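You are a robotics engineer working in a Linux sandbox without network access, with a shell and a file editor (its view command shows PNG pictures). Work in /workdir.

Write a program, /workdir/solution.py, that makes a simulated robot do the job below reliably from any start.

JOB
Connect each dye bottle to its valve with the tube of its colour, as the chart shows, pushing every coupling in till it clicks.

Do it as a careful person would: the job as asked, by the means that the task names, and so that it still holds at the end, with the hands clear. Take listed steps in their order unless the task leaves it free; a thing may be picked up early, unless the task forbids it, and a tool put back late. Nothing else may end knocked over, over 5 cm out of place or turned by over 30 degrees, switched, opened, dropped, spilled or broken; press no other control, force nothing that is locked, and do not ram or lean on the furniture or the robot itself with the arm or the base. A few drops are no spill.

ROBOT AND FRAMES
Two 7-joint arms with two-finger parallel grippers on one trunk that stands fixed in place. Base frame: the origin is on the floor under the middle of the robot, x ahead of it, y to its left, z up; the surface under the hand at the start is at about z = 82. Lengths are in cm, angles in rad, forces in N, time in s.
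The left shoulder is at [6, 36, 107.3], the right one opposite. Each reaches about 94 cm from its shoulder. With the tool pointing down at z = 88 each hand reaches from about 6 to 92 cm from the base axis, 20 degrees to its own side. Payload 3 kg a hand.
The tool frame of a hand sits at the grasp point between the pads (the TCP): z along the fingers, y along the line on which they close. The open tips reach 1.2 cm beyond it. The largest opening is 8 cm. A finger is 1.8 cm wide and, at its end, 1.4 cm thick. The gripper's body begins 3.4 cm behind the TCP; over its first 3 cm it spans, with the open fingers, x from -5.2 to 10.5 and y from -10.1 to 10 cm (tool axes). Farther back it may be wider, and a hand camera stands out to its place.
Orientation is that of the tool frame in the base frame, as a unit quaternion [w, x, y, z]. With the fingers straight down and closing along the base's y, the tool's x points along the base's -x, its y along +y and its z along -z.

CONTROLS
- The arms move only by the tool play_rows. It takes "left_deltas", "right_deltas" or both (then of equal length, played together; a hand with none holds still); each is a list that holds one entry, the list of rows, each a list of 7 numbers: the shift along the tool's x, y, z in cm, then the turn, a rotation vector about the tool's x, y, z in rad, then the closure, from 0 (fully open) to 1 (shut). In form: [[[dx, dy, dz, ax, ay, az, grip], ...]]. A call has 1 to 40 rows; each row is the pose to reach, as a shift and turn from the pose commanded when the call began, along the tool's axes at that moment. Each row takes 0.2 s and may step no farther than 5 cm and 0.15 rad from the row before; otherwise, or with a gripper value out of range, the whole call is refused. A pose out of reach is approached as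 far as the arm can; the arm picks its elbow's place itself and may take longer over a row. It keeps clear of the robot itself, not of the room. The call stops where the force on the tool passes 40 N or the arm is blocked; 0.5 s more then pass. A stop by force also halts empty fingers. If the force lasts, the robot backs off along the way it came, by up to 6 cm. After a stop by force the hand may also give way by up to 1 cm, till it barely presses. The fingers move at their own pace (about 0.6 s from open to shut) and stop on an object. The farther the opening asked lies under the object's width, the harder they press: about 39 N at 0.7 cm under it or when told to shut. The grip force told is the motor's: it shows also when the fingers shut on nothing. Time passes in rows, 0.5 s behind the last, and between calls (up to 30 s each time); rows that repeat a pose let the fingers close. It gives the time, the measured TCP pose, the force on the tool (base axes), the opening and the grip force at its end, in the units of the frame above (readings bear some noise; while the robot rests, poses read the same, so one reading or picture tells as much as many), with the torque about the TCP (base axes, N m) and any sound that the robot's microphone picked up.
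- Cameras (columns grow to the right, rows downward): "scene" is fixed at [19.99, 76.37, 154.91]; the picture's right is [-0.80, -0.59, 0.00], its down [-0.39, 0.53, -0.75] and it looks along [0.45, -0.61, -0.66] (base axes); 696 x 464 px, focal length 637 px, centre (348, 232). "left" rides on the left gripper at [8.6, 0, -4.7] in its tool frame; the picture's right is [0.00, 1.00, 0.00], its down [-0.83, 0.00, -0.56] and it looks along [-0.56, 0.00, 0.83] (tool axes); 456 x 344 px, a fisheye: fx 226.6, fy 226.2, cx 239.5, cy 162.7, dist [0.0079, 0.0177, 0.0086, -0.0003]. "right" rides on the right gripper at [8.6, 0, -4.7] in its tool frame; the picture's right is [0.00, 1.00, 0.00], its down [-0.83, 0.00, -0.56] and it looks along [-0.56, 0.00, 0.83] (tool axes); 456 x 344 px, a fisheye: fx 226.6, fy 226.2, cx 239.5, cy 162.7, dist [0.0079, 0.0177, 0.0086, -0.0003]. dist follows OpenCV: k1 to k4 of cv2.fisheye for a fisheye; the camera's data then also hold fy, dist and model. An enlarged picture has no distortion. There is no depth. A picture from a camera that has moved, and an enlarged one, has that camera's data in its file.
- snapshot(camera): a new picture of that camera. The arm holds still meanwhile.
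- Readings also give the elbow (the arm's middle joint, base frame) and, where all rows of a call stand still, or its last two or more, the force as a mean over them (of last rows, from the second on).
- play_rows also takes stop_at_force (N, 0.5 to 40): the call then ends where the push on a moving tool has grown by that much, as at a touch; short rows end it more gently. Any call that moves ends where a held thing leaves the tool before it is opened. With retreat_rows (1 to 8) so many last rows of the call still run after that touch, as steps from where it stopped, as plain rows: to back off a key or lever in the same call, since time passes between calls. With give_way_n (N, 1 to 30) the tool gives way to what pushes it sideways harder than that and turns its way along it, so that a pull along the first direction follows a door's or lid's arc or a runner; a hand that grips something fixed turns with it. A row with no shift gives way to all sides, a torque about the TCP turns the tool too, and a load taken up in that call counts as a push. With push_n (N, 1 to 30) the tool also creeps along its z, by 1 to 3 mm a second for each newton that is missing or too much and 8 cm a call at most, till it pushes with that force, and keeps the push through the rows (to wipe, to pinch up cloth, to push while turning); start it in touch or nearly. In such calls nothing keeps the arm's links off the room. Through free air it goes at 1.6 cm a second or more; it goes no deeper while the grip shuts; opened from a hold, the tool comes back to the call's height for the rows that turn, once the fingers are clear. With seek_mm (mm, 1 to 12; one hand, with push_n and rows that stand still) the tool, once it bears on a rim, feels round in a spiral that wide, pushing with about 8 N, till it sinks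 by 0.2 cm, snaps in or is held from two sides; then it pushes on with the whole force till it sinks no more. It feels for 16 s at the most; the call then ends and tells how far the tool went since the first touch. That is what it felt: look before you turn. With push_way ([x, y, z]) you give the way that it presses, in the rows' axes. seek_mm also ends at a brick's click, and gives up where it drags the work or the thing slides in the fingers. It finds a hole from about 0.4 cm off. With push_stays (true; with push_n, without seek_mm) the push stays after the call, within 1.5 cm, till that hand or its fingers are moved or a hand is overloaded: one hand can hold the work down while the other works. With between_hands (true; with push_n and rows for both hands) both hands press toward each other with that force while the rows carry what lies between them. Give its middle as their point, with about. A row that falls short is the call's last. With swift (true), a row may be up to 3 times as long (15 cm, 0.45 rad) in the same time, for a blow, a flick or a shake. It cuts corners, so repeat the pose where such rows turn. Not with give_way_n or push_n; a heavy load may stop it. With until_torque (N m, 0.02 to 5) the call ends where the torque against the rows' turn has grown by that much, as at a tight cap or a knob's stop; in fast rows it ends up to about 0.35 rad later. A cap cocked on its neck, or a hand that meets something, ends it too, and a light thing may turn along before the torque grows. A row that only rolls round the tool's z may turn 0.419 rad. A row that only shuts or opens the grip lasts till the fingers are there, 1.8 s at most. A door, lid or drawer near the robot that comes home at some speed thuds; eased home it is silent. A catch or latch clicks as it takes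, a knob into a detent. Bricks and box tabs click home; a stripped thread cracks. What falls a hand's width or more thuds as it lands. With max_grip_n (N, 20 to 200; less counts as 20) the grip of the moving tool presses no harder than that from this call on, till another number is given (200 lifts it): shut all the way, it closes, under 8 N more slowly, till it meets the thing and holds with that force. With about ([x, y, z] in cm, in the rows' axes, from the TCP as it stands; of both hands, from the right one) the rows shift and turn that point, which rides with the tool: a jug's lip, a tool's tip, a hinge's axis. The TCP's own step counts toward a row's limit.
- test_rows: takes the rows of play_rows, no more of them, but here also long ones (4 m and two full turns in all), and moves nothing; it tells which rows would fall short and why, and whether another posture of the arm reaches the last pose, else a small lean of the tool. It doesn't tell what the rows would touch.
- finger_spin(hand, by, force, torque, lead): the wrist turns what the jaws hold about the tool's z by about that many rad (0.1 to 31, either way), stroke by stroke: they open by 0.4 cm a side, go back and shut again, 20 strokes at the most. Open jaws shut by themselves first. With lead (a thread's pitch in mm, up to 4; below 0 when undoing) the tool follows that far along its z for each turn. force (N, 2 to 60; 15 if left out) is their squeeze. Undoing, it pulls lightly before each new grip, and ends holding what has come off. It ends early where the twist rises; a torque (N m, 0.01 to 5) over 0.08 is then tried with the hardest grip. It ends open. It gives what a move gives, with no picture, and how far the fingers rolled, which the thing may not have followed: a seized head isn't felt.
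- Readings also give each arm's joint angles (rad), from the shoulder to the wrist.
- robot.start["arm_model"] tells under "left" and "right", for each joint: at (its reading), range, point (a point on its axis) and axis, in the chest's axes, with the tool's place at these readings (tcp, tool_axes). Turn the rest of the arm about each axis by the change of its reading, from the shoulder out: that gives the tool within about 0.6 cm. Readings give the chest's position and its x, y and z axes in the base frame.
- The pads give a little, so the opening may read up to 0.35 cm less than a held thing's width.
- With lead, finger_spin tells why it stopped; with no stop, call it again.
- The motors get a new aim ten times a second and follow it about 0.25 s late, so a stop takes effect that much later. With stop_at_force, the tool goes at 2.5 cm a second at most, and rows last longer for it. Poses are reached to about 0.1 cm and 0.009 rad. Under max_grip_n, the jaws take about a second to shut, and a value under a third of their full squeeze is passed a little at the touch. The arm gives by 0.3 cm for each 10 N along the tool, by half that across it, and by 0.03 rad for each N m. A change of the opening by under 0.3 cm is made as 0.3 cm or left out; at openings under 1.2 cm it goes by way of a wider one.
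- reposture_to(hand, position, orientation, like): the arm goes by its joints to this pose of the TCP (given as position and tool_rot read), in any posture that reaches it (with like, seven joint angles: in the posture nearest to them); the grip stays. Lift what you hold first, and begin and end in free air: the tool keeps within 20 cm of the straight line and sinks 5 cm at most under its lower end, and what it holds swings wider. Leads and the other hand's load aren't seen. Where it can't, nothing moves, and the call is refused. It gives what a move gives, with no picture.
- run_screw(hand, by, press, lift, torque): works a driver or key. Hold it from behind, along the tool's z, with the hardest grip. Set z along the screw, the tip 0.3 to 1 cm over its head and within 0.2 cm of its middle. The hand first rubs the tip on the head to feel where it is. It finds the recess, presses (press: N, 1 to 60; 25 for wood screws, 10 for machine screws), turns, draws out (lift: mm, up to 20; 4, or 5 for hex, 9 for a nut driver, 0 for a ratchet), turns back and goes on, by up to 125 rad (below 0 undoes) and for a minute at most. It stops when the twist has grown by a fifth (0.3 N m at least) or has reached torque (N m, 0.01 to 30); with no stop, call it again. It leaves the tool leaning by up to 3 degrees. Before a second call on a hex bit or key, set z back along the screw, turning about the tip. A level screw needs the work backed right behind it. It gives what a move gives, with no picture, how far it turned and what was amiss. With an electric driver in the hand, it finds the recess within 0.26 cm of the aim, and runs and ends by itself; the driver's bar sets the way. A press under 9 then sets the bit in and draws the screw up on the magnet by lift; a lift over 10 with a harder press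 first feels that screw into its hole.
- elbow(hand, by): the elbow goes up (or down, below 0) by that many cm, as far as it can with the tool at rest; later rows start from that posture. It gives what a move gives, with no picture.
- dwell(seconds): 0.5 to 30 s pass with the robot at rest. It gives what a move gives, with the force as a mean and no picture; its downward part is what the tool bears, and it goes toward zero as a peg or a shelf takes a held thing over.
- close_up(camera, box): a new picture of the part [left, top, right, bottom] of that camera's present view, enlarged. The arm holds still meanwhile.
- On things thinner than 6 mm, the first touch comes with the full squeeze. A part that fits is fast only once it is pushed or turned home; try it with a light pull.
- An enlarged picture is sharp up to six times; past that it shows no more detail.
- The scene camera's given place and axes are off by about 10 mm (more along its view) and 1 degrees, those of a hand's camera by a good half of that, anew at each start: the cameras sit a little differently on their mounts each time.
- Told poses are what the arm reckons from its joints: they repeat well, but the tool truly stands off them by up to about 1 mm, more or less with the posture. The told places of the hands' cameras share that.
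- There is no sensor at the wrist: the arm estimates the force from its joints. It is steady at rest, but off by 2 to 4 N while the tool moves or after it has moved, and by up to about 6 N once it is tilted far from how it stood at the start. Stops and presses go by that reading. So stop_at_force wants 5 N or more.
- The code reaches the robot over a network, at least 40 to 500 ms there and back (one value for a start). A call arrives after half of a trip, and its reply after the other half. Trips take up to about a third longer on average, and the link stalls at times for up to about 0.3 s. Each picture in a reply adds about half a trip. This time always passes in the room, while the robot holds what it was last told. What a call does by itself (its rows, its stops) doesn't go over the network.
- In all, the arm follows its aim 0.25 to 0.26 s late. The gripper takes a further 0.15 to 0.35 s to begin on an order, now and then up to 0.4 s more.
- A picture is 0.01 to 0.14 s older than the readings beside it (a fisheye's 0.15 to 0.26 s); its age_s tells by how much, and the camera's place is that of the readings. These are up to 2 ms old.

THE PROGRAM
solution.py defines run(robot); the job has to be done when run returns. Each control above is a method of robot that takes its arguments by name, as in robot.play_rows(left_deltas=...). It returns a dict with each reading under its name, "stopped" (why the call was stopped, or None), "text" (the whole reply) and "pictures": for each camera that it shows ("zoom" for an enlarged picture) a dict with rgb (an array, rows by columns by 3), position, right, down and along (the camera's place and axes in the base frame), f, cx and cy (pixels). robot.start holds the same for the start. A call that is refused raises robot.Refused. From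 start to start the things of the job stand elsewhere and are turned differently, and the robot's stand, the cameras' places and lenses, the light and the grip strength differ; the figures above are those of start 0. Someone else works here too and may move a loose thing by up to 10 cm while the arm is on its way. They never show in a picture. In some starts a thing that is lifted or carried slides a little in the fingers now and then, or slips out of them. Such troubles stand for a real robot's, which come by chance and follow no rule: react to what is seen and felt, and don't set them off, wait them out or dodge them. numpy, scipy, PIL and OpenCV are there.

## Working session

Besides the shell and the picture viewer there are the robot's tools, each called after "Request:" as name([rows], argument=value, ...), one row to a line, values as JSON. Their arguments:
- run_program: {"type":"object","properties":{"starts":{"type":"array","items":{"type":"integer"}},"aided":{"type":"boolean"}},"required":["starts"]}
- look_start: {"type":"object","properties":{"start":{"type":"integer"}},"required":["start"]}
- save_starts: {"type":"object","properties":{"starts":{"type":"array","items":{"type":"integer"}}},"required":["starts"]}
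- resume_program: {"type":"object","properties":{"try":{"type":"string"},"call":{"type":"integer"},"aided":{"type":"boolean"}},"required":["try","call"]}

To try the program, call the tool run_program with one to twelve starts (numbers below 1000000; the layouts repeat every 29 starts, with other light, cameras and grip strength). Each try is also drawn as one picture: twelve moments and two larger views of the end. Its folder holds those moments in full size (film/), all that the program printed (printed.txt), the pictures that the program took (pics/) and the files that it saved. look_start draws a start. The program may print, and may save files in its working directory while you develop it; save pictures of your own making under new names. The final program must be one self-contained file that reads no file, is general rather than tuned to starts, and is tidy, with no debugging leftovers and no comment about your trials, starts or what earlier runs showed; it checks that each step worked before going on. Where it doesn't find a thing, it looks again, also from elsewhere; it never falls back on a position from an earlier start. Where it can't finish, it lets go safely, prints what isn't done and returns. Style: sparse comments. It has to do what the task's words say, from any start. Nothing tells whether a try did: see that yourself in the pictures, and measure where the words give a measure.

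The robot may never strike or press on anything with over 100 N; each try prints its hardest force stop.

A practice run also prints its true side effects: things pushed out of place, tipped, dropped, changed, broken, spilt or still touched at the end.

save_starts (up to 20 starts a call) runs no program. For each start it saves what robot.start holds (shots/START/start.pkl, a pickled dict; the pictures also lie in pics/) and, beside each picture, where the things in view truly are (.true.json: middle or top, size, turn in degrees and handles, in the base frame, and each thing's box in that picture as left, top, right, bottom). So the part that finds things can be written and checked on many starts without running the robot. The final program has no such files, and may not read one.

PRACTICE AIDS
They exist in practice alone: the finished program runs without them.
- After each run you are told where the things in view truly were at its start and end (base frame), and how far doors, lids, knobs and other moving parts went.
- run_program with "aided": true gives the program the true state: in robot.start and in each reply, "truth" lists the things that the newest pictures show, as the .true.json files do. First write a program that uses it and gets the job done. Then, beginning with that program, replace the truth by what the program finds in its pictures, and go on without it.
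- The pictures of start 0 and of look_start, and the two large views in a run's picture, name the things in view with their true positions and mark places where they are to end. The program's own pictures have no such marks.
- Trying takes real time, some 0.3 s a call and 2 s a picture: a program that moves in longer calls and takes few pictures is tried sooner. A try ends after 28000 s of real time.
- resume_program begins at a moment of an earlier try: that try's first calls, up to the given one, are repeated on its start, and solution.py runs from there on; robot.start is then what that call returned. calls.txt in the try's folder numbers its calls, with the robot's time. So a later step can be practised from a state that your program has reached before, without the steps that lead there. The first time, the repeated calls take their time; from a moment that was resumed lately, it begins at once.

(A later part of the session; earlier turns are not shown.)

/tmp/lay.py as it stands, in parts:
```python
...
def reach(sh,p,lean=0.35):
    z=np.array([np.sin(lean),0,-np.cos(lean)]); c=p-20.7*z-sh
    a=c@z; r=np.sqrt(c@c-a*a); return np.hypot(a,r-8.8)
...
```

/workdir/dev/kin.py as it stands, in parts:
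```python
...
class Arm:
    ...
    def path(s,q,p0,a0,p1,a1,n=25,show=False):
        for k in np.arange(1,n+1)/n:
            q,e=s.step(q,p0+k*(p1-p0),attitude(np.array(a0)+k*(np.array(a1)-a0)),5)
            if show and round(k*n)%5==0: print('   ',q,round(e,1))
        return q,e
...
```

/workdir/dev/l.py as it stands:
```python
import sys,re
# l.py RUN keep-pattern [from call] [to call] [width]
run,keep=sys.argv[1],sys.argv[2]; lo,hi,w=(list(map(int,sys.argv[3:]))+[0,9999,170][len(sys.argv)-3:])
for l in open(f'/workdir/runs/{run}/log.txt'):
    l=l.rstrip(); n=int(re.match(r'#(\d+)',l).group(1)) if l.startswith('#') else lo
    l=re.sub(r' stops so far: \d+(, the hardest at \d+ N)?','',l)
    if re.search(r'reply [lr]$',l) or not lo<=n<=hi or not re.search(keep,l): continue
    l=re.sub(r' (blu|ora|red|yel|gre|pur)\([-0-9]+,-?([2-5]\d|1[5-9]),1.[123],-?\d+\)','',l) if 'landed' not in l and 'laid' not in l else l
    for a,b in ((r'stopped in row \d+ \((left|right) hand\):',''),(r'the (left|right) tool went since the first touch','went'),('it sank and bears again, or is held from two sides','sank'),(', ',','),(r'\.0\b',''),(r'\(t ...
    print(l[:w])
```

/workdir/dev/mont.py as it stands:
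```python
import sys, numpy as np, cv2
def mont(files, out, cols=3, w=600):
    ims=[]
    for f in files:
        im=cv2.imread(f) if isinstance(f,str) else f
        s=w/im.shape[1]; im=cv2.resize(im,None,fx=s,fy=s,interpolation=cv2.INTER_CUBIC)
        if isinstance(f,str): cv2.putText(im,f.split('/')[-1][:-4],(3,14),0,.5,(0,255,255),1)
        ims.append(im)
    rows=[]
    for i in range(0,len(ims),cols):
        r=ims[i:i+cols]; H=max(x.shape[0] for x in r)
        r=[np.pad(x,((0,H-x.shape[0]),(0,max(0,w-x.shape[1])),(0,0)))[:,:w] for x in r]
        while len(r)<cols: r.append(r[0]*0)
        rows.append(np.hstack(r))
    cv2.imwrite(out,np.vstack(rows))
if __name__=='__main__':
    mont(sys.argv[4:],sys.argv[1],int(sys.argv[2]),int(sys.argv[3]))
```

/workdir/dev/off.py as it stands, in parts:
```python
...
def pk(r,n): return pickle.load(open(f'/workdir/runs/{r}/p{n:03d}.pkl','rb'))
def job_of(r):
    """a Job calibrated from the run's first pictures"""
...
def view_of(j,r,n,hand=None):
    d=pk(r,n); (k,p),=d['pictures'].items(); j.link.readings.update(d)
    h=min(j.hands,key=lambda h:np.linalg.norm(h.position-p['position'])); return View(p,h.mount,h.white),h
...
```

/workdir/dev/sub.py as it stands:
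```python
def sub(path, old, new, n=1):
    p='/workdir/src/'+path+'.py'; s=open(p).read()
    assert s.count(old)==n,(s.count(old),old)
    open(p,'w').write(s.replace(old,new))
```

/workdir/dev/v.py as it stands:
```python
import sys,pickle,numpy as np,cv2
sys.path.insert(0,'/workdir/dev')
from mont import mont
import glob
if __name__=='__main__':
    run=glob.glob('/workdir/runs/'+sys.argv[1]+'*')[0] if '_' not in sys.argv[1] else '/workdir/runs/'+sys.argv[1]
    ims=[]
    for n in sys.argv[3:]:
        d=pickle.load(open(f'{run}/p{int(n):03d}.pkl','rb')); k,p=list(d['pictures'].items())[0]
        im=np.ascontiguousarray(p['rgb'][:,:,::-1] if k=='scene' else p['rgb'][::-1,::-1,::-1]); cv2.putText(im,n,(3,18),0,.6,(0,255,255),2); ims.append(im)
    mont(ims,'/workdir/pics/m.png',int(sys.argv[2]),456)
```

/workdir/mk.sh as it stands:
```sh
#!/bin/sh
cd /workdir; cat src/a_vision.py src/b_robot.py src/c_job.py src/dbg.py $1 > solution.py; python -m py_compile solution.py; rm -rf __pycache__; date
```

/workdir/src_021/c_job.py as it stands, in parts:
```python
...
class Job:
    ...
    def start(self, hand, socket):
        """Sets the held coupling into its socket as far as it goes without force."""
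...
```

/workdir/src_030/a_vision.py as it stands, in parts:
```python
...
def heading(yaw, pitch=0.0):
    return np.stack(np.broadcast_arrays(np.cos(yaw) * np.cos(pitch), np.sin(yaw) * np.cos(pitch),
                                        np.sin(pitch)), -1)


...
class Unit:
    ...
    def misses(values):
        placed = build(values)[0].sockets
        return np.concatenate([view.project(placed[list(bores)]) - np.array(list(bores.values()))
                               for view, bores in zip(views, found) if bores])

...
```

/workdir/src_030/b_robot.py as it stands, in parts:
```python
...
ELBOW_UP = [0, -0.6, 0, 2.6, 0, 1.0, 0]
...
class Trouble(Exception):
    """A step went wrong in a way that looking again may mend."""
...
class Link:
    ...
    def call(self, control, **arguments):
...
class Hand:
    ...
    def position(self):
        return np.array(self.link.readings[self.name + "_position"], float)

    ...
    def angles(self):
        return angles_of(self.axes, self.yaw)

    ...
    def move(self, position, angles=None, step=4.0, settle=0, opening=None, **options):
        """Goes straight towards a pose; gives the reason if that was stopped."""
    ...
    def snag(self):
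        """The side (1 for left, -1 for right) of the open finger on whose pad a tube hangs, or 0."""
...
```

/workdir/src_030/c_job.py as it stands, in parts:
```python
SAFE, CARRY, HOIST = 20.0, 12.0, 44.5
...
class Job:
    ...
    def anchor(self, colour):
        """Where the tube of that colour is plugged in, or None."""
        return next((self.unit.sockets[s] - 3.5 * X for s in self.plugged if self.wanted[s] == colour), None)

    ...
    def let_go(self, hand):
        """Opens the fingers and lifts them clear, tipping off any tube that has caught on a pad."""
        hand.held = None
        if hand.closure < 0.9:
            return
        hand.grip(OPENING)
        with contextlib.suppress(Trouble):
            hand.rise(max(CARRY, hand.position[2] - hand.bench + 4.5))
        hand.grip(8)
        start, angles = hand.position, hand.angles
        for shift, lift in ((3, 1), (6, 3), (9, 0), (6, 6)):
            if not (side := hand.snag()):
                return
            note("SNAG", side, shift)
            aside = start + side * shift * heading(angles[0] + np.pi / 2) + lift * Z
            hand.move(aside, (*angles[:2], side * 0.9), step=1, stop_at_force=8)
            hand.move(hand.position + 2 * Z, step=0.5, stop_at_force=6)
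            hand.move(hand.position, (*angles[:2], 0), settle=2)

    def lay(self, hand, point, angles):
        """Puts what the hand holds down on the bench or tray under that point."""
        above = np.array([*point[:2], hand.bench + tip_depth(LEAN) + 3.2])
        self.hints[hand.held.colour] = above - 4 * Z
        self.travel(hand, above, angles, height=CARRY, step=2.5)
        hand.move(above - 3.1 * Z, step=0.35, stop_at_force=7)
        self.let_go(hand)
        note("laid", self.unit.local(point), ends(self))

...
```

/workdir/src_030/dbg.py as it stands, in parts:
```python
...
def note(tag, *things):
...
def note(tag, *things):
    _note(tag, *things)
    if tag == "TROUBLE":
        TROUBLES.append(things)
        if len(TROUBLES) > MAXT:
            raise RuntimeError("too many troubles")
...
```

```bash
cd /workdir && python dev/l.py 030_start103 "." 325 362 200; sed -n 340,352p runs/030_start103/calls.txt | cut -c1-150; python dev/l.py 030_start107 "." 725 760 200; sed -n 738,752p runs/030_start107/calls.txt | cut -c1-150; grep PLUGGED runs/030_start103/log.txt runs/030_start107/log.txt | cut -c1-60
```

```text
#325 p58 t667 top [-9.26,-16.97,41.88] [-.94,.71,0] red(-13,-15,10.2,-44) red(-9,-18,44.3,-55)
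#327 p58 t673 landed [-13.3,-9.98,10.11] [-.94,.24,0] blu(0,33,1.2,0) blu(-1,37,1.2,0) ora(0,29,1.2,0) ora(1,25,1.2,0) red(-13,-11,12.1,-54) red(-15,-14,.7,-54)
#329 p59 t675 track [0,.02,0] -5.97 [2,4,5,6,11] 8 3 False
#331 p60 t677 gauge red [58.57,3,92.94] [.97,-.1,-.24] .82 [.23,-.05,-.61] [1,0,.01] 1.3 TRUE ([59.2,3,92.8],-5,14)
#331 p60 t677 lean .24 .24
#336 p60 t686 aim [-.1,.24,0] red [62.08,4.92,85.34] socket [65.53,4.51,84.59] [.101,.777,.634,1.716,-.899,.759,1.314] TRUE ([62.9,4.8,84.7],-6,1)
#337 p60 t690 in [.29,.05,-.04] [3.8,2.6,-.3] red [63.02,4.87,85.26] TRUE ([63.9,4.8,84.6],-6,0)
#338 p60 t694 pressed [.62,.08,-.05] [-9.6,.4,2.2] red [63.35,4.87,85.25] TRUE ([64.2,4.8,84.6],-6,1)
#347 p61 t713 posture right [-.501,-.637,.173,2.595,.19,.983,-.438] [-.098,-.639,-.188,2.597,-.091,.972,-.215] [.03,-.01,.03]
#349 p62 t719 track [0,0,.07] -5.97 [] 8 0 False
#351 p63 t721 track [0,0,.07] -5.97 [] 8 1 False
#353 p64 t724 track [0,0,.07] -5.97 [] 8 0 False
#355 p65 t726 track [0,0,.07] -5.97 [] 8 1 False
#357 p66 t729 track [-2.81,-12.92,.07] 30 [] 8 2 True
#359 p67 t732 track [-6.31,-11.92,.07] 27 [] 8 1 True
#361 p68 t735 track [-4.31,-16.42,.07] 24 [] 8 0 True
340 697.1 s play_rows
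341 698.7 s play_rows
342 702.3 s play_rows
343 704.4 s play_rows
344 704.7 s snapshot
345 705.9 s play_rows
346 710.5 s play_rows
347 712.8 s reposture_to
348 718.6 s play_rows
349 718.8 s snapshot
350 721.2 s play_rows
351 721.4 s snapshot
352 723.7 s play_rows
#725 p134 t1387 gauge orange [61.51,-10.41,92.99] [.94,-.08,-.33] .8 [.37,.05,-.53] [1,-.01,-.08] 1.33 TRUE ([62,-10.5,92.8],-5,20)
#725 p134 t1387 lean .34 .34
#730 p134 t1395 posture left [.007,-.637,-.288,2.599,-.154,.965,-.171] [.881,-1.124,-.916,2.522,-.881,1.356,.407] [.06,.03,.05]
#734 p134 t1405 hold [-.09,0,-.04] [-1.3,3.2,26.6] [2.58,-1.286,-1.967,1.73,-1.609,.435,-.527]
#735 p134 t1406 aim [-.07,.34,.1] orange [64.36,-12.91,85.18] socket [67.92,-13.06,84.58] [.115,.501,.213,2.122,-.62,.223,.958] TRUE ([65.3,-12.9,84.7],-4,1)
#736 p134 t1410 in [.1,.02,-.03] [-1.3,-1,1.3] orange [65,-12.92,85.13] TRUE ([65.9,-12.9,84.6],-4,1)
#737 p134 t1414 pressed [.64,.07,-.03] [-10.6,-2,1.4] orange [65.54,-12.91,85.13] TRUE ([66.5,-13,84.6],-5,1)
#738 p134 t1416 reply r heard: snap
#738 p134 t1416 push 21 False ['snap'] [.62,-.03,-.05] [-16.4,-2.9,.4] orange [66.16,-12.99,85.08] TRUE ([67.1,-13,84.6],-4,0)
#748 p135 t1436 posture left [.853,-1.112,-.909,2.536,-.864,1.333,.401] [-.094,-.628,-.201,2.608,-.08,.96,-.225] [0,.03,.03]
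#748 p135 t1436 PLUGGED 5 ora(-9,-29,.7,-59)
#750 p135 t1439 reply r heard: pop,thud
#750 p135 t1439 survey right [-8.94,-21.3,17.7]
#751 p136 t1439 seen orange [56.69,-29.79,83.02] [.31,-.95,.01] [-9.81,-28.1,-1.56] 0 False [.37,.37] TRUE ([57,-30.2,82.7],-71,0)
#751 p136 t1439 ADVANCE orange 10 right 0 2.87 TRUE ([67,-13,84.7],-5,2) ([57,-30.2,82.7],-71,0)
#754 p137 t1446 near orange [56.81,-29.66,83.01] [.32,-.95,-.02] .68 TRUE ([57,-30.2,82.7],-71,0)
#757 p137 t1450 touch right 0 .17 [-1.24,.36,0] 2.92 [.05,.02,.8] [.084,.3,.096,2.34,-.754,.572,2.077]
#760 p137 t1455 touch right 0 .17 [-1.24,.36,0] 2.92 [.08,.02,.82] [.084,.3,.094,2.34,-.754,.572,2.068]
#760 p137 t1455 TROUBLE the fingers don't get down to the orange tube ora(-9,-28,.7,-71) [[-.093,-.628,-.201,2.608,-.08,.956,-.223],[.084,.3,.094,2.34,-.754,.572,2.068]]
738 1416.0 s play_rows
739 1417.0 s play_rows
740 1419.6 s play_rows
741 1421.0 s play_rows
742 1424.6 s play_rows
743 1426.6 s play_rows
744 1426.7 s snapshot
745 1428.4 s play_rows
746 1429.8 s play_rows
747 1434.1 s play_rows
748 1436.4 s reposture_to
749 1437.5 s play_rows
750 1439.3 s play_rows
751 1439.4 s snapshot
752 1443.7 s play_rows
runs/030_start103/log.txt:#75 p21 t142 PLUGGED 0 blu(4,34,1.
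runs/030_start103/log.txt:#204 p39 t425 PLUGGED 7 blu(-0,37,
runs/030_start103/log.txt:#268 p49 t554 PLUGGED 1 blu(-0,37,
runs/030_start103/log.txt:#309 p55 t638 PLUGGED 9 blu(-0,33,
runs/030_start107/log.txt:#76 p21 t133 PLUGGED 0 blu(3,36,1.
runs/030_start107/log.txt:#114 p27 t208 PLUGGED 7 blu(3,36,1
runs/030_start107/log.txt:#179 p37 t343 PLUGGED 1 blu(2,36,1
runs/030_start107/log.txt:#218 p43 t422 PLUGGED 9 blu(2,36,1
runs/030_start107/log.txt:#280 p53 t546 PLUGGED 2 blu(2,36,1
runs/030_start107/log.txt:#317 p59 t620 PLUGGED 6 blu(2,36,1
runs/030_start107/log.txt:#389 p70 t754 PLUGGED 3 blu(2,36,1
runs/030_start107/log.txt:#426 p76 t826 PLUGGED 11 blu(2,36,
runs/030_start107/log.txt:#494 p87 t959 PLUGGED 4 blu(-12,-2
runs/030_start107/log.txt:#549 p97 t1065 PLUGGED 8 ora(2,28,
runs/030_start107/log.txt:#748 p135 t1436 PLUGGED 5 ora(-9,-
```

```bash
cd /workdir && cat > /tmp/e1.py <<'E'
import sys; sys.path.insert(0,'/workdir/dev')
from sub import sub
sub('b_robot','''        for _ in range(2):
            stopped = self.move(position, angles, **options)
            if stopped:
                raise Trouble(f"the {self.name} hand was stopped: {stopped}")
            if np.linalg.norm(self.position - position) < within:
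                return
        raise Trouble(f"the {self.name} hand can't reach {np.round(position, 1)}")

    def take_posture(self, like):
        """Swings the elbow, with the tool staying where it is."""
        pose = [self.link.readings[self.name + key] for key in ("_position", "_tool_rot", "_joint angles")]
        if np.abs(np.subtract(pose[2], like)[[0, 2]]).max() > 0.3:
            self.link.call("reposture_to", hand=self.name, position=pose[0], orientation=pose[1], like=like)
            note("posture", self.name, pose[2], self.link.readings[self.name + "_joint angles"], self.position - pose[0])
''','''        start = self.position
        for _ in range(2):
            stopped = self.move(position, angles, **options)
            if stopped:
                raise Trouble(f"the {self.name} hand was stopped: {stopped}")
            if np.linalg.norm(self.position - position) < within:
                return
        if not self.held and np.linalg.norm(self.position - start) < 0.1:
            # An arm that is wound up against its limits moves only by its joints.
            self.take_posture(ELBOW_UP, lift=10)
        raise Trouble(f"the {self.name} hand can't reach {np.round(position, 1)}")

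    def take_posture(self, like, lift=0):
        """Swings the elbow, with the tool staying where it is or rising by `lift`."""
        turn, joints = (self.link.readings[self.name + key] for key in ("_tool_rot", "_joint angles"))
        if lift or np.abs(np.subtract(joints, like)[[0, 2]]).max() > 0.3:
            self.link.call("reposture_to", hand=self.name, position=[*map(float, self.position + lift * Z)],
                           orientation=turn, like=like)
            note("posture", self.name, joints, self.link.readings[self.name + "_joint angles"], lift)
''')
sub('c_job','''        for shift, lift in ((3, 1), (6, 3), (9, 0), (6, 6)):
            if not (side := hand.snag()):
                return
            note("SNAG", side, shift)
''','''        for guess, shift, lift in ((1, 3, 1), (-1, 3, 1), (1, 6, 3), (-1, 6, 3), (1, 9, 0), (-1, 9, 0)):
            if not (side := hand.snag()):
                # Higher than a plugged tube reaches, one that is caught out of sight makes itself felt.
                if not hand.move(np.array([*start[:2], hand.bench + TAUT]), angles, step=2, stop_at_force=7):
                    return
                note("TUG", hand.position - start, hand.force, hand.link.readings[hand.name + "_torque"], hand.snag())
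                side = hand.snag() or guess
                hand.move(start, angles, step=2)
            note("SNAG", side, shift)
''')
sub('c_job','SAFE, CARRY, HOIST = 20.0, 12.0, 44.5','SAFE, CARRY, TAUT, HOIST = 20.0, 12.0, 28.0, 44.5')
sub('c_job','''            if hold.target.colour not in self.hoisted:
''','''            if self.anchor(hold.target.colour) is None:
''')
sub('c_job','''        self.hoisted.add(hand.held.colour)
''','')
sub('c_job','self.wanted, self.plugged, self.started, self.hoisted = [], set(), set(), set()','self.wanted, self.plugged, self.started = [], set(), set()')
sub('c_job','''        if hand.position[2] > position[2] + 0.7:
            raise''','''        if hand.position[2] > position[2] + 0.7:
            self.misses.append(target)
            raise''')
E
python /tmp/e1.py && sed -i '/self.hoisted = /d' dev/resume.py && python dev/resume.py 030_start103 "[0,7,1,9]" "[2]" 5 2 "self.left.closure=1.0; self.left.held=Held('red',None,self.left.angles,0.24,0); self.let_go(self.left); note('done'); self.rest(self.left); robot.snapshot(camera='scene')" && ./mk.sh src/x8.py; grep -n "hoist" src/c_job.py
```

```text
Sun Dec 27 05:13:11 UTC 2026
371:    def hoist(self, hand, socket):
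592:                self.hoist(hand, socket)
```

Request:
resume_program(try="030_start103", call=339, aided=true)

```text
start 103: the program ran to its end; ended at 803 s after 54 calls; force stops 0; side effects: none; picture: runs/033_start103/film.png
truly, at the start (base frame, cm): red tube middle [61.1, -25.9, 82.8]; red coupling middle [71.6, -23.9, 83.2], turned -90.0 degrees; red coupling middle [71.6, -27.9, 83.2], turned -90.0 degrees; yellow tube middle [58.0, 21.7, 82.8]; yellow coupling middle [68.4, 23.7, 83.2], turned -90.0 degrees; yellow coupling middle [68.4, 19.7, 83.2], turned -90.0 degrees; blue tube middle [58.0, 37.7, 82.8]; blue coupling middle [68.5, 39.7, 83.2], turned -90.0 degrees; blue coupling middle [68.5, 35.7, 83.2], turned -90.0 degrees; green tube middle [61.0, -33.9, 82.8]; green coupling middle [71.6, -31.9, 83.2], turned -90.0 degrees; green coupling middle [71.5, -35.9, 83.2], turned -90.0 degrees; orange tube middle [58.0, 29.7, 82.8]; orange coupling middle [68.5, 31.7, 83.2], turned -90.0 degrees; orange coupling middle [68.5, 27.7, 83.2], turned -90.0 degrees; purple tube middle [61.2, -17.9, 82.8]
truly, at the end (base frame, cm): red tube middle [50.6, 2.9, 82.9]; red coupling middle [63.8, 3.2, 84.6], turned -91.0 degrees; red coupling middle [50.3, -9.8, 82.7], turned -166.0 degrees; yellow tube middle [62.3, 3.8, 86.2]; yellow coupling middle [63.9, 11.5, 84.6], turned -91.0 degrees; yellow coupling middle [72.2, 7.2, 90.8], turned -90.0 degrees; blue tube middle [58.0, 37.7, 82.8]; blue coupling middle [68.5, 39.7, 83.2], turned -90.0 degrees; blue coupling middle [68.5, 35.7, 83.2], turned -90.0 degrees; green tube middle [59.3, -0.1, 85.7]; green coupling middle [63.9, 7.3, 84.6], turned -90.0 degrees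; green coupling middle [72.1, -1.2, 90.8], turned -91.0 degrees; orange tube middle [58.0, 29.7, 82.8]; orange coupling middle [68.5, 31.7, 83.2], turned -90.0 degrees; orange coupling middle [68.5, 27.7, 83.2], turned -90.0 degrees; purple tube middle [61.2, -17.8, 82.8]
time 802.8 troubles 0 1 snaps 0 pops
```

```bash
cd /workdir && python dev/l.py 033_start103 "." 0 60 200; python dev/v.py 033_start103 3 1 2 3 4
```

```text
#6 p1 t708 done
#11 p1 t722 posture right [-.525,-.602,.176,2.588,.208,.969,-.478] [-.091,-.607,-.216,2.592,-.084,.955,-.244] 0
#13 p2 t728 track [.65,-.94,0] -.99 [3,4,5,8,10] 8 5 False
#15 p3 t730 inside 2 red [62.76,3.31,84.7] [1,-.08,.04] 1 [.52,.2,.04] TRUE ([63.1,3.3,84.5],-5,-2)
#18 p3 t736 width 1.3
#19 p4 t736 crossed 0
#20 p4 t739 posture right [-.093,-.607,-.215,2.59,-.082,.955,-.246] [.878,-1.126,-.932,2.515,-.89,1.354,.391] 0
#24 p4 t750 hold [.02,-.02,.01] [1.2,-1.7,27.8] [2.215,-1.368,-1.904,2.014,-1.738,.363,-.532]
#25 p4 t751 push 21 False [] [.31,.01,.06] [-20,1.4,1.4] red [62.6,3.27,85.49] TRUE ([63.4,3.2,84.6],-1,-1)
#26 p4 t754 reply l heard: snap
#26 p4 t754 push 23 False ['snap'] [.76,-.01,.07] [-23.8,2.4,2] red [63.05,3.25,85.5] TRUE ([63.8,3.2,84.6],-1,0)
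#37 p5 t784 posture right [.831,-1.103,-.935,2.52,-.866,1.319,.349] [-.101,-.602,-.237,2.592,-.079,.949,-.274] 0
#37 p5 t784 PLUGGED 2 red(-14,-11,.6,-76)
#39 p5 t789 posture left [-.304,-.574,-.094,2.576,.038,.946,-.408] [-.108,-.595,-.271,2.576,-.096,.949,-.3] 0
#42 p7 t794 inside 0 yellow [63.67,11.47,84.65] [1,0,-.05] .92 [1.28,-.02,.05] TRUE ([63.9,11.5,84.6],-1,0)
#43 p8 t794 inside 1 green [63.55,7.25,84.66] [1,-.02,-.02] .97 [1.23,-.05,.07] TRUE ([63.9,7.3,84.6],0,0)
#44 p9 t794 inside 2 red [63.47,3.09,84.68] [1,-.02,-.02] .99 [1.22,-.01,.09] TRUE ([63.8,3.2,84.6],-1,0)
#45 p10 t794 inside 7 yellow [71.8,7.08,90.87] [.99,0,.12] 1 [1.18,-.08,.08] TRUE ([72.2,7.2,90.8],0,0)
#48 p12 t798 inside 9 green [71.67,-1.29,90.87] [.99,-.04,.1] .98 [1.2,-.05,.08] TRUE ([72.1,-1.2,90.8],-1,0)
#48 p12 t798 depths {0: 1.28,1: 1.23,2: 1.22,7: 1.18,9: 1.2} unseen set()
```

View /workdir/pics/m.png

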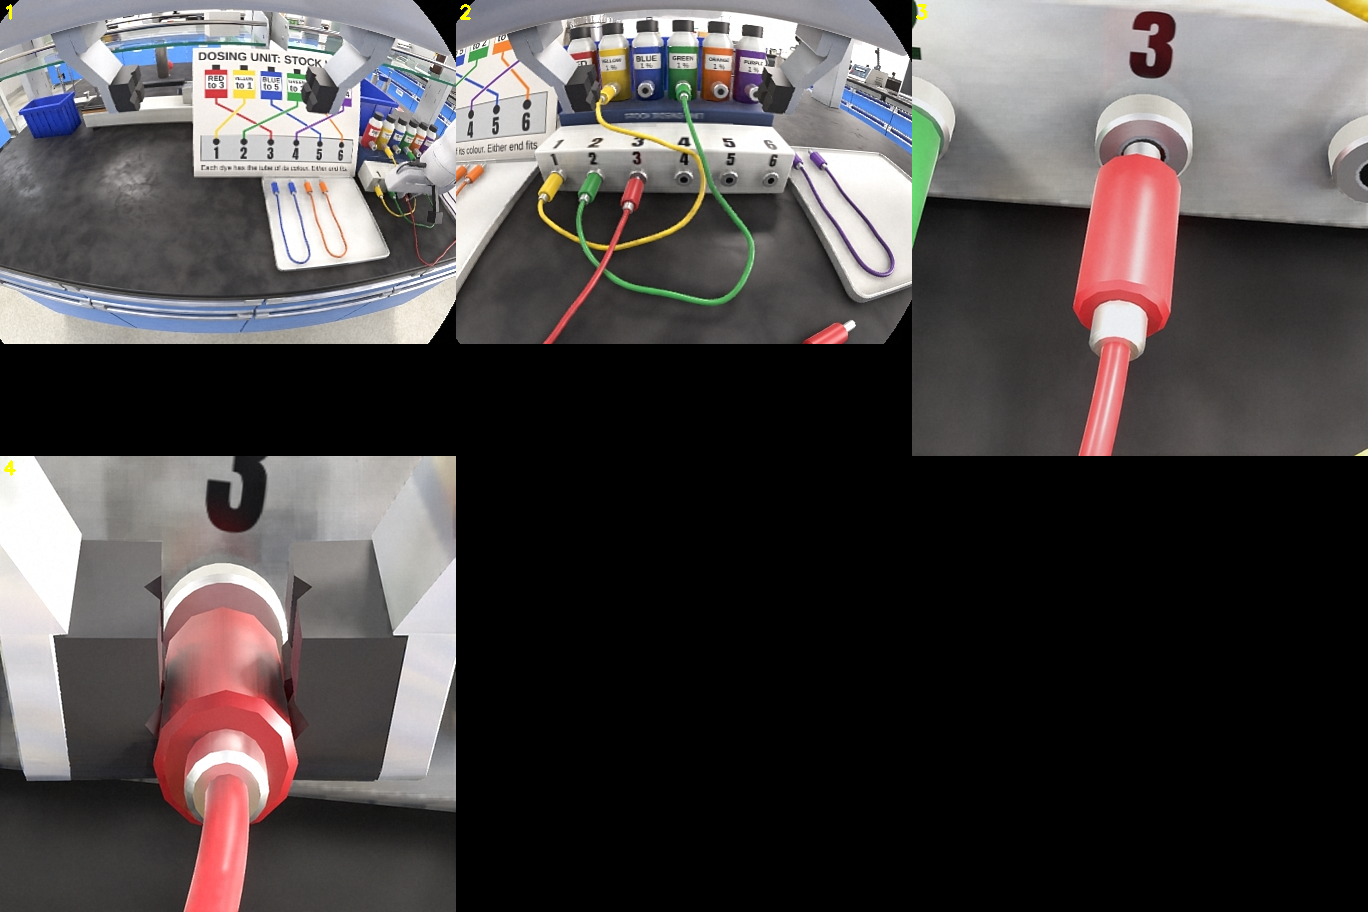

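```bash
cd /workdir && python dev/resume.py 030_start103 "[0,7,1,9]" "[2]" 4 2 "self.right.closure=1.0; self.right.held=Held('red',None,self.right.angles,0.24,0); self.let_go(self.right); note('done'); self.right.look(); self.rest(self.right); self.track_unit(self.left, 2); self.checked=True" && ./mk.sh src/x8.py
```

```text
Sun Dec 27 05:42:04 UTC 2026
```

Request:
resume_program(try="030_start103", call=339, aided=true)

```text
start 103: the program ran to its end; ended at 743 s after 25 calls; force stops 0; side effects: none; picture: runs/034_start103/film.png
truly, at the start (base frame, cm): red tube middle [61.1, -25.9, 82.8]; red coupling middle [71.6, -23.9, 83.2], turned -90.0 degrees; red coupling middle [71.6, -27.9, 83.2], turned -90.0 degrees; yellow tube middle [58.0, 21.7, 82.8]; yellow coupling middle [68.4, 23.7, 83.2], turned -90.0 degrees; yellow coupling middle [68.4, 19.7, 83.2], turned -90.0 degrees; blue tube middle [58.0, 37.7, 82.8]; blue coupling middle [68.5, 39.7, 83.2], turned -90.0 degrees; blue coupling middle [68.5, 35.7, 83.2], turned -90.0 degrees; green tube middle [61.0, -33.9, 82.8]; green coupling middle [71.6, -31.9, 83.2], turned -90.0 degrees; green coupling middle [71.5, -35.9, 83.2], turned -90.0 degrees; orange tube middle [58.0, 29.7, 82.8]; orange coupling middle [68.5, 31.7, 83.2], turned -90.0 degrees; orange coupling middle [68.5, 27.7, 83.2], turned -90.0 degrees; purple tube middle [61.2, -17.9, 82.8]
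truly, at the end (base frame, cm): red tube middle [50.6, 3.6, 82.9]; red coupling middle [64.0, 4.9, 84.7], turned -97.0 degrees; red coupling middle [49.9, -10.0, 82.7], turned -168.0 degrees; yellow tube middle [63.1, 5.3, 87.1]; yellow coupling middle [65.4, 13.1, 84.6], turned -94.0 degrees; yellow coupling middle [73.3, 8.1, 90.8], turned -94.0 degrees; blue tube middle [58.0, 37.7, 82.8]; blue coupling middle [68.5, 39.7, 83.2], turned -90.0 degrees; blue coupling middle [68.5, 35.7, 83.2], turned -90.0 degrees; green tube middle [59.9, 2.0, 85.6]; green coupling middle [65.1, 8.9, 84.6], turned -95.0 degrees; green coupling middle [72.5, -0.3, 90.8], turned -96.0 degrees; orange tube middle [58.0, 29.7, 82.8]; orange coupling middle [68.5, 31.7, 83.2], turned -90.0 degrees; orange coupling middle [68.5, 27.7, 83.2], turned -90.0 degrees; purple tube middle [61.2, -17.8, 82.8]
time 742.5 troubles 0 0 snaps 0 pops
```

```bash
cd /workdir && python dev/l.py 034_start103 "." 0 60 200; python dev/v.py 034_start103 3 1 2 3
```

```text
#7 p2 t709 TUG [-.07,.07,2.31] [2.1,4.2,-3.2] [.1,.1,-.18] 0
#9 p3 t711 SNAG 1 3
#14 p4 t724 done
#17 p5 t731 posture right [-.463,-.606,.122,2.592,.169,.972,-.438] [-.075,-.618,-.227,2.594,-.093,.965,-.229] 0
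#19 p6 t736 track [1.31,.6,0] -5.82 [3,4,5,8,10,11] 8 5 False
```

View /workdir/pics/m.png

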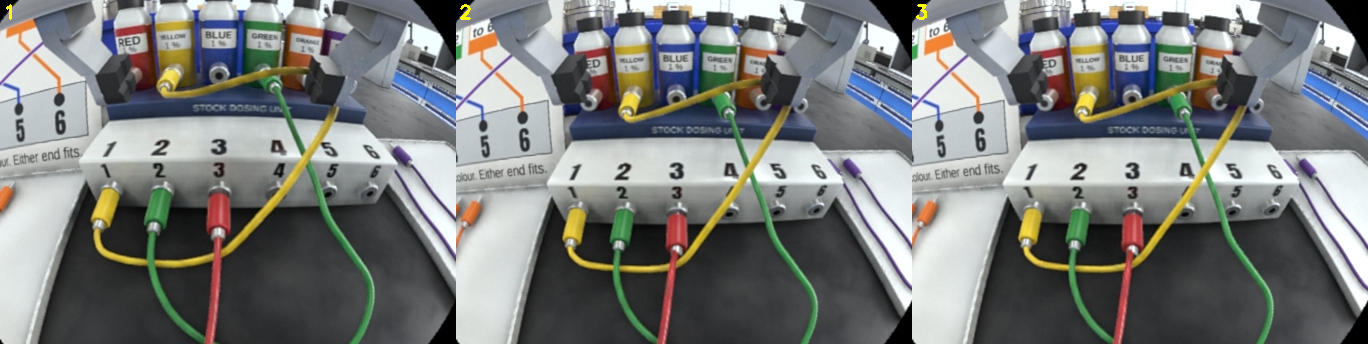

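```bash
cd /workdir && cat > /tmp/e2.py <<'E'
import sys; sys.path.insert(0,'/workdir/dev')
from sub import sub
s=open('/workdir/src/c_job.py').read()
a=s.index('        start, angles = hand.position, hand.angles\n        for guess'); b=s.index('    def lay(self')
s=s[:a]+'''        start, angles, side = hand.position, hand.angles, 0
        left = heading(angles[0] + np.pi / 2)
        for shift, lift in ((3, 1), (4, 2), (6, 3), (6, 0), (9, 0), (9, 4)):
            if not (seen := hand.snag()):
                # A tube caught out of sight makes itself felt before the hand is above its reach.
                if not hand.move(np.array([*start[:2], hand.bench + TAUT]), angles, step=2, stop_at_force=7):
                    return
                note("TUG", hand.position - start, hand.force)
                side = -side or np.sign(hand.force @ left)
                hand.move(start, angles, step=2)
            side = seen or side
            note("SNAG", seen, side, shift)
            hand.move(start + side * shift * left + lift * Z, (*angles[:2], side * 0.9), step=1, stop_at_force=8)
            hand.move(hand.position + 2 * Z, step=0.5, stop_at_force=6)
            hand.move(hand.position, (*angles[:2], 0), settle=2)

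'''+s[b:]
open('/workdir/src/c_job.py','w').write(s)
sub('c_job','tipping off any tube that has caught on a pad','tipping off any tube that has caught on one of them')
E
python /tmp/e2.py; cat /tmp/s3.py; echo ------; cat /tmp/t46.py; ls -la /tmp/G.pkl; python /tmp/s3.py 2>&1 | tail -40
```

```text
import glob,re,ast,numpy as np,collections
first=collections.defaultdict(list); G=[]; N=collections.Counter(); extra=collections.defaultdict(list)
for r in sorted(glob.glob('/workdir/runs/02[67]_*')+glob.glob('/workdir/runs/030_*')):
    L=open(r+'/log.txt').read().split('\n'); s=None; clean=True; st=r.split('start')[1]; ng=0; ho=False
    for i,l in enumerate(L):
        m=re.search(r'ADVANCE \w+ (\d+) (\w+)',l)
        if m: s=int(m.group(1)); ho=(m.group(2)=='left')!=(s%6<3)
        if 'PLUGGED' in l:
            N[s,ho]+=1
            if clean and ng>1: extra[s,ho].append(st)
            clean=True; ng=0
        m=re.search(r'TROUBLE (.*?)( \w\w\w\(| \[\[|:)',l)
        if m and clean: first[s,re.sub('red|yellow|green|blue|orange|purple|left|right|\[.*','',m.group(1))].append(st); clean=False
        m=re.match(r'#\d+ p(\d+) t\d+ gauge (\w+) (\[.*?\]) (\[.*?\]) ([\d.]+) (\[.*?\]) (\[.*?\]) [\d.]+ TRUE \((\[.*?\]), (\S+), (\S+)\)',l)
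        if ' gauge ' in l: ng+=1
        if m:
            ax=eval(m.group(4)); p=-np.degrees(np.arcsin(ax[2])); tp=float(m.group(10)); ty=float(m.group(9))
            if abs((ty+180)%360-180)>90: tp=-tp
            dev=-np.degrees(np.arcsin(eval(m.group(7))[2]))
            G.append((s,p-tp,dev,float(m.group(5)),st,int(m.group(1)),m.group(2),eval(m.group(6))[0],r[-12:]))
print(sorted(N.items()))
for k,v in sorted(first.items(),key=lambda k:str(k[0])): print(k,v)
print('regauged',dict(extra))
for name,sel in (('valve',lambda s:s<6),('bottle',lambda s:s>=6)):
    g=[x for x in G if sel(x[0])]; e=np.array([x[1] for x in g]); t=np.array([x[2]-x[1] for x in g])
    print(name,len(g),'gauge err',np.percentile(e,[2,16,50,84,98]).round(1),'nominal err',np.percentile(-t,[2,16,50,84,98]).round(1))
    print([(x[4],x[5],x[6][:3],round(x[1]),round(x[2]),x[3],x[7]) for x in g if abs(x[1])>3.2 or abs(x[2]-x[1])>4])
import pickle; pickle.dump(G,open('/tmp/G.pkl','wb'))
------
exec(open('/workdir/dev/off.py').read())
ims=[]
for r,n in (('030_start102',86),('030_start102',88),('030_start104',86),('030_start104',90),('030_start103',26),('030_start103',34),('030_start108',77),('026_start64',99),('027_start67',103),('030_start107',117)):
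    j=job_of(r); v,h=view_of(j,r,n)
    l=[l for l in open(f'/workdir/runs/{r}/log.txt') if f' p{n} ' in l and ' gauge ' in l][0]
    m=re.match(r'#\d+ p(\d+) t\d+ gauge (\w+) (\[.*?\]) (\[.*?\])',l)
    im=np.ascontiguousarray(pk(r,n)['pictures']['zoom']['rgb'][:,:,::-1]); sil=v.silhouette(m.group(2))
    c,a=np.array([eval(m.group(3))]),normed(np.array([eval(m.group(4))]))
    im2=np.ascontiguousarray((np.dstack([sil]*3)*200).astype(np.uint8))
    for shape in (outlines,ferrule_outlines):
        for q in shape(v,c,a)[0][0]:
            for i in (im,im2): cv2.circle(i,tuple(np.round(q).astype(int).tolist()),2,(0,0,255),-1)
    ims.append((np.ascontiguousarray(im[::-1,::-1]),np.ascontiguousarray(im2[::-1,::-1])))
o=[]
for k in (0,5): o+=[i[0] for i in ims[k:k+5]]+[i[1] for i in ims[k:k+5]]
mont(o,'/workdir/pics/m.png',5,300)
-rw-r--r-- 1 agent agent 33517 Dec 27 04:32 /tmp/G.pkl
[((0, False), 35), ((1, True), 36), ((2, False), 4), ((2, True), 30), ((3, False), 32), ((4, False), 2), ((4, True), 30), ((5, False), 16), ((5, True), 16), ((6, False), 28), ((6, True), 6), ((7, False), 35), ((7, True), 1), ((8, False), 7), ((8, True), 25), ((9, False), 36), ((10, False), 29), ((11, False), 32), ((11, True), 1)]
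(0, 'the  coupling sits badly in the fingers') ['33']
(0, 'the  hand was stopped') ['81']
(0, 'the  tube is not in the fingers as it should be') ['66']
(1, 'reposture_to was refused') ['49']
(10, "the  coupling doesn't click home") ['33']
(10, "the fingers don't get down to the  tube") ['49', '64', '101', '107']
(10, 'the  tube is not in the fingers as it should be') ['67', '102']
(11, "the  hand can't be lifted") ['110']
(11, "the  hand can't reach ") ['34', '42', '63', '111']
(11, "the fingers don't get down to the  tube") ['100']
(2, 'the  coupling sits badly in the fingers') ['69', '75']
(2, 'the unit is not where it was') ['103']
(3, "the fingers don't get down to the  tube") ['70']
(3, 'another tube is pinched with the  coupling') ['107']
(3, 'the  coupling has tilted in the fingers') ['80']
(3, 'the  hand was stopped') ['64']
(3, 'the unit is not where it was') ['75']
(4, "the  hand can't be lifted") ['106']
(4, "the fingers don't get down to the  coupling") ['80']
(4, "the fingers don't get down to the  tube") ['66']
(4, 'the  coupling has slipped from the fingers') ['105']
(4, 'the  coupling sits badly in the fingers') ['108']
(4, 'the  hand was stopped') ['61', '110']
(5, 'the  coupling is no longer in its socket') ['63', '107']
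(5, 'the  tube is not in the fingers as it should be') ['102']
(6, "the  hand can't be lifted") ['68']
(7, 'the  coupling sits badly in the fingers') ['103']
(8, "the  coupling doesn't click home") ['104']
(8, "the  coupling doesn't find its socket") ['102']
(8, "the fingers don't get down to the  tube") ['74']
(8, 'the  coupling is not as it seemed') ['105']
(8, 'the  coupling sits badly in the fingers') ['104']
(8, 'the  tube is not in the fingers as it should be') ['73']
(None, 'the sockets are not where the unit seemed to be') ['69']
regauged {(7, False): ['33'], (3, False): ['59'], (4, True): ['59', '77'], (9, False): ['70'], (5, False): ['70']}
valve 185 gauge err [-1.6 -1.  -0.5 -0.1  8. ] nominal err [-2.5 -0.5  0.5  3.2  9.6]
[('63', 88, 'ora', 0, -5, 0.87, 0.61), ('69', 29, 'yel', 29, 0, 0.82, 0.4), ('69', 57, 'red', 9, 3, 0.82, -0.87), ('73', 19, 'yel', -1, -6, 0.82, 0.7), ('75', 22, 'yel', 29, 0, 0.79, 0.38), ('75', 50, 'red', 8, -6, 0.73, -0.91), ('77', 70, 'blu', 0, 5, 0.95, 0.35), ('80', 115, 'ora', -1, -7, 0.77, 0.42), ('104', 109, 'ora', -1, -5, 0.82, 0.63), ('107', 102, 'ora', -1, -9, 0.77, 0.65), ('107', 117, 'ora', -46, -10, 0.56, 0.78), ('107', 134, 'ora', -1, 5, 0.8, 0.37), ('108', 77, 'blu', -10, -12, 0.7, -0.05), ('108', 86, 'blu', -2, -10, 0.86, 0.77), ('108', 102, 'ora', -1, -5, 0.81, 0.47), ('109', 24, 'yel', 32, 1, 0.85, 0.35), ('109', 36, 'gre', -1, -5, 0.84, 0.29), ('111', 83, 'blu', -2, -7, 0.74, 0.41), ('111', 104, 'ora', -1, -6, 0.78, 0.8)]
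bottle 184 gauge err [-1.  -0.5  0.1  0.5 24.9] nominal err [-1.8 -0.3  1.2  3.1 18.3]
[('33', 37, 'yel', 6, 2, 0.79, -0.1), ('33', 39, 'yel', 0, -4, 0.64, 0.12), ('33', 106, 'ora', -1, -14, 0.89, 0.54), ('33', 108, 'ora', -1, -13, 0.83, 0.35), ('33', 110, 'ora', -1, -14, 0.81, 0.3), ('47', 50, 'red', 0, -4, 0.93, 0.59), ('63', 38, 'gre', -1, -7, 0.88, 1.21), ('64', 99, 'ora', 4, 5, 0.98, 0.02), ('66', 83, 'yel', 26, -1, 0.88, 0.52), ('67', 103, 'ora', 4, 5, 0.8, 0.28), ('68', 90, 'ora', -1, -5, 0.89, 0.79), ('69', 34, 'yel', 41, -1, 0.83, 0.53), ('70', 43, 'gre', 0, -6, 0.91, 0.36), ('73', 94, 'ora', 0, -5, 0.79, 0.87), ('75', 27, 'yel', 44, -1, 0.75, 0.69), ('80', 120, 'ora', 0, -5, 0.85, 0.61), ('102', 86, 'blu', 4, 3, 0.8, 0.1), ('102', 88, 'blu', 7, 8, 0.84, 0.18), ('102', 96, 'blu', 4, 3, 0.82, -0.06), ('103', 26, 'yel', 8, 8, 0.53, 0.74), ('103', 34, 'yel', 7, 8, 0.64, 0.4), ('103', 36, 'yel', 4, 8, 0.74, 0.26), ('103', 38, 'yel', 1, 7, 0.93, 0.19), ('104', 86, 'blu', 12, 11, 0.9, 0.24), ('104', 88, 'blu', 18, 13, 0.8, 0.01), ('104', 90, 'blu', 24, 14, 0.77, -0.12), ('104', 98, 'blu', 12, 10, 0.82, 0.39), ('104', 100, 'blu', 15, 10, 0.65, 0.22), ('104', 102, 'blu', 22, 13, 0.69, 0.1), ('104', 126, 'blu', 7, 9, 0.49, 0.56), ('106', 91, 'blu', -1, -5, 0.91, 0.7), ('107', 58, 'red', -1, -5, 0.83, 0.44), ('109', 30, 'yel', 44, 0, 0.73, 0.47), ('109', 46, 'gre', 0, -5, 0.88, 0.49), ('111', 58, 'red', 0, -6, 0.81, 0.46)]
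```

```bash
cd /workdir && python /tmp/t46.py
```

```text
(no output)
```

View /workdir/pics/m.png

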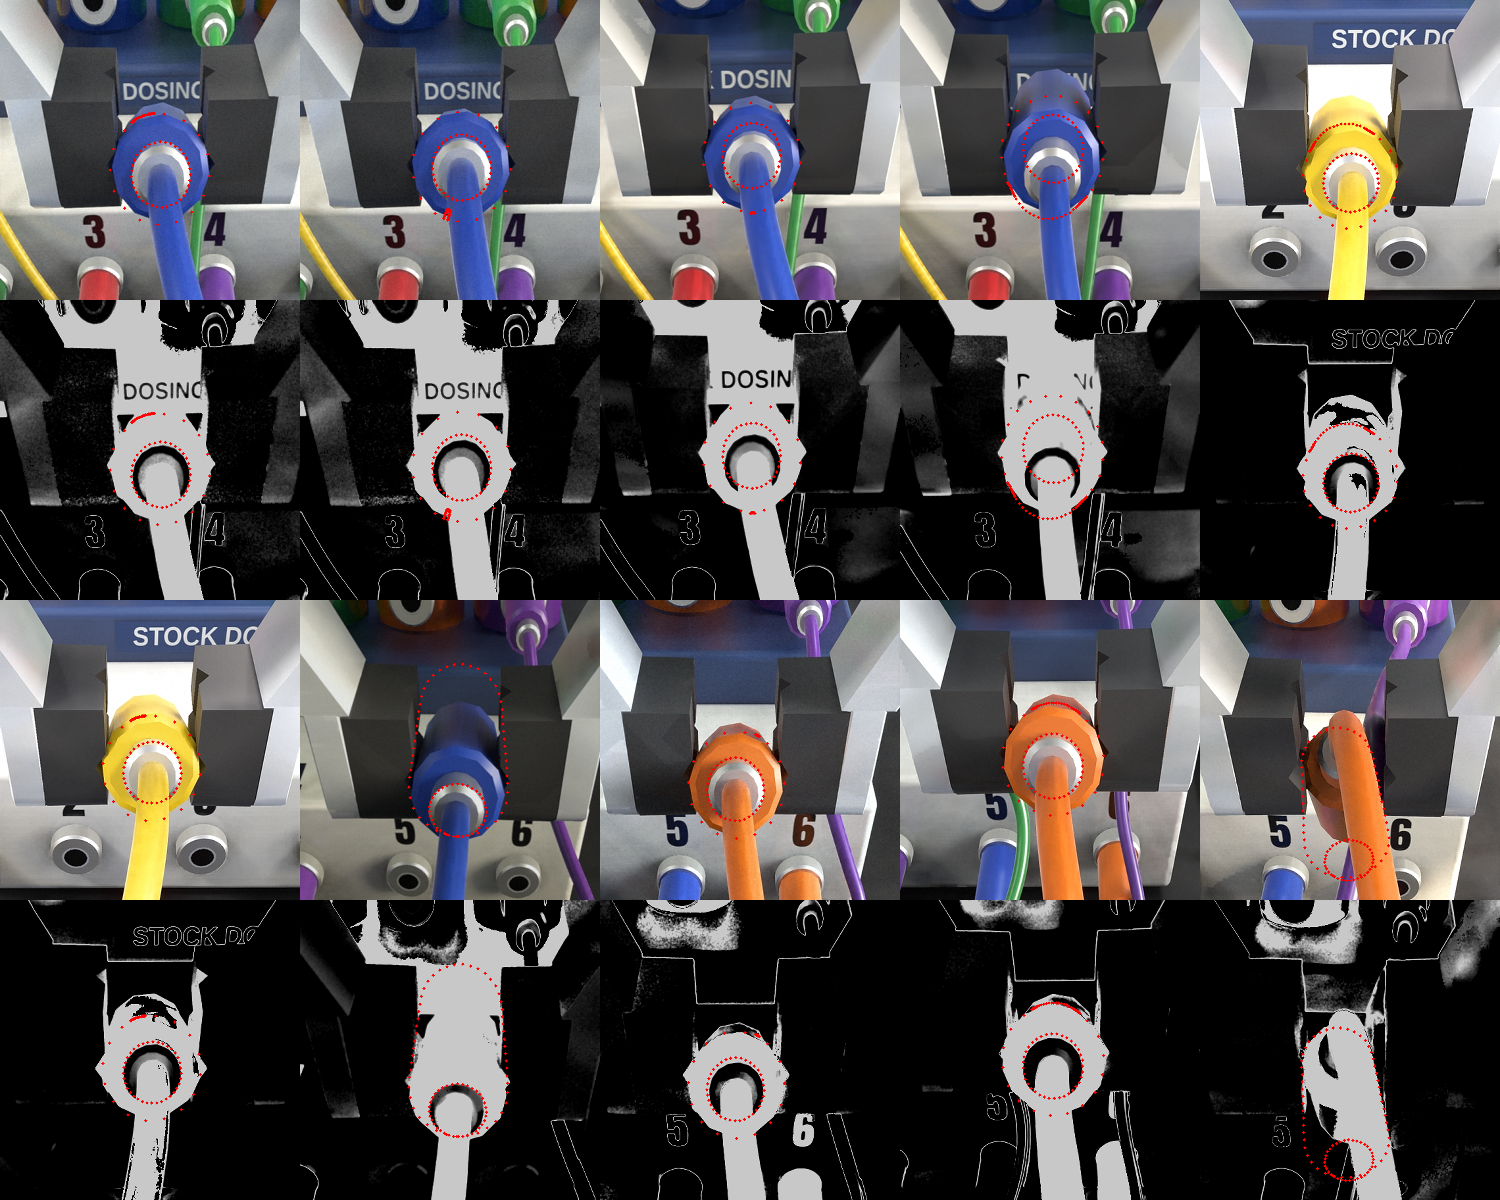

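```bash
cd /workdir && cat > /tmp/t47.py <<'E'
exec(open('/workdir/dev/off.py').read())
for r,n in (('030_start103',26),('030_start103',34),('026_start64',99),('027_start67',103),('026_start33',37)):
    j=job_of(r); v,h=view_of(j,r,n)
    rgb=pk(r,n)['pictures']['zoom']['rgb'][::-1,::-1]; H,W=rgb.shape[:2]
    hue,sat,val,pale=[c[::-1,::-1] for c in v.colours]
    print(r,n,rgb.shape,v.white)
    x=int(W*.52)
    print(' | '.join(f"{y}:{rgb[y,x].tolist()} {hue[y,x]:.0f} {sat[y,x]:.2f} {val[y,x]:.2f}" for y in range(int(H*.29),int(H*.47),7)).replace(', ',','))
E
python /tmp/t47.py
```

```text
030_start103 26 (456, 456, 3) [229.5 225.5 223.5]
132:[255,254,255] 180 0.00 1.11 | 139:[255,255,255] 180 0.00 1.11 | 146:[255,254,238] 63 0.12 1.11 | 153:[255,254,154] 60 0.38 1.11 | 160:[255,252,145] 60 0.42 1.11 | 167:[254,229,127] 27 0.49 1.11 | 174:[255,231,127] 27 0.49 1.11 | 181:[255,242,129] 56 0.48 1.11 | 188:[253,238,90] 56 0.63 1.11 | 195:[254,244,98] 58 0.60 1.11 | 202:[252,216,60] 50 0.75 1.10 | 209:[255,220,62] 50 0.75 1.11
030_start103 34 (456, 456, 3) [229.5 225.5 223.5]
132:[253,253,254] 180 0.01 1.11 | 139:[254,254,255] 180 0.00 1.11 | 146:[255,247,153] 58 0.38 1.11 | 153:[255,238,140] 27 0.44 1.11 | 160:[251,222,127] 27 0.48 1.09 | 167:[255,236,137] 27 0.45 1.11 | 174:[255,238,103] 27 0.58 1.11 | 181:[255,245,110] 57 0.56 1.11 | 188:[249,217,68] 50 0.72 1.08 | 195:[248,218,69] 51 0.71 1.08 | 202:[250,219,71] 51 0.71 1.09 | 209:[244,216,77] 51 0.66 1.07
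026_start64 99 (456, 456, 3) [213.  214.5 210. ]
132:[54,66,90] 223 0.41 0.43 | 139:[52,63,91] 223 0.42 0.44 | 146:[57,69,90] 221 0.39 0.43 | 153:[51,60,78] 222 0.36 0.38 | 160:[166,169,171] 223 0.05 0.84 | 167:[194,195,195] 225 0.02 0.92 | 174:[194,200,196] 189 0.02 0.93 | 181:[209,211,208] 197 0.01 0.99 | 188:[213,214,209] 149 0.00 1.00 | 195:[212,211,206] 14 0.03 1.01 | 202:[146,98,97] 0 0.33 0.69 | 209:[128,92,95] 356 0.30 0.61
027_start67 103 (456, 456, 3) [211.  209.  202.5]
132:[203,203,197] 191 0.01 0.97 | 139:[216,215,208] 166 0.01 1.03 | 146:[191,116,97] 11 0.46 0.90 | 153:[169,106,94] 8 0.42 0.80 | 160:[191,113,92] 12 0.50 0.91 | 167:[246,128,50] 24 0.79 1.16 | 174:[255,137,52] 25 0.79 1.20 | 181:[235,122,55] 22 0.75 1.12 | 188:[234,123,57] 22 0.75 1.11 | 195:[235,124,58] 22 0.74 1.12 | 202:[216,124,74] 21 0.62 1.04 | 209:[198,155,137] 15 0.26 0.95
026_start33 37 (456, 456, 3) [232.  214.5 207. ]
132:[255,255,254] 180 0.00 1.10 | 139:[255,254,125] 60 0.44 1.10 | 146:[254,234,116] 27 0.49 1.10 | 153:[245,198,112] 45 0.49 1.06 | 160:[217,175,109] 43 0.44 0.94 | 167:[208,167,107] 41 0.42 0.89 | 174:[210,169,106] 42 0.44 0.90 | 181:[224,181,103] 44 0.48 0.97 | 188:[245,199,102] 46 0.53 1.06 | 195:[255,218,102] 27 0.55 1.10 | 202:[255,255,116] 60 0.49 1.10 | 209:[255,255,142] 60 0.38 1.10
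```

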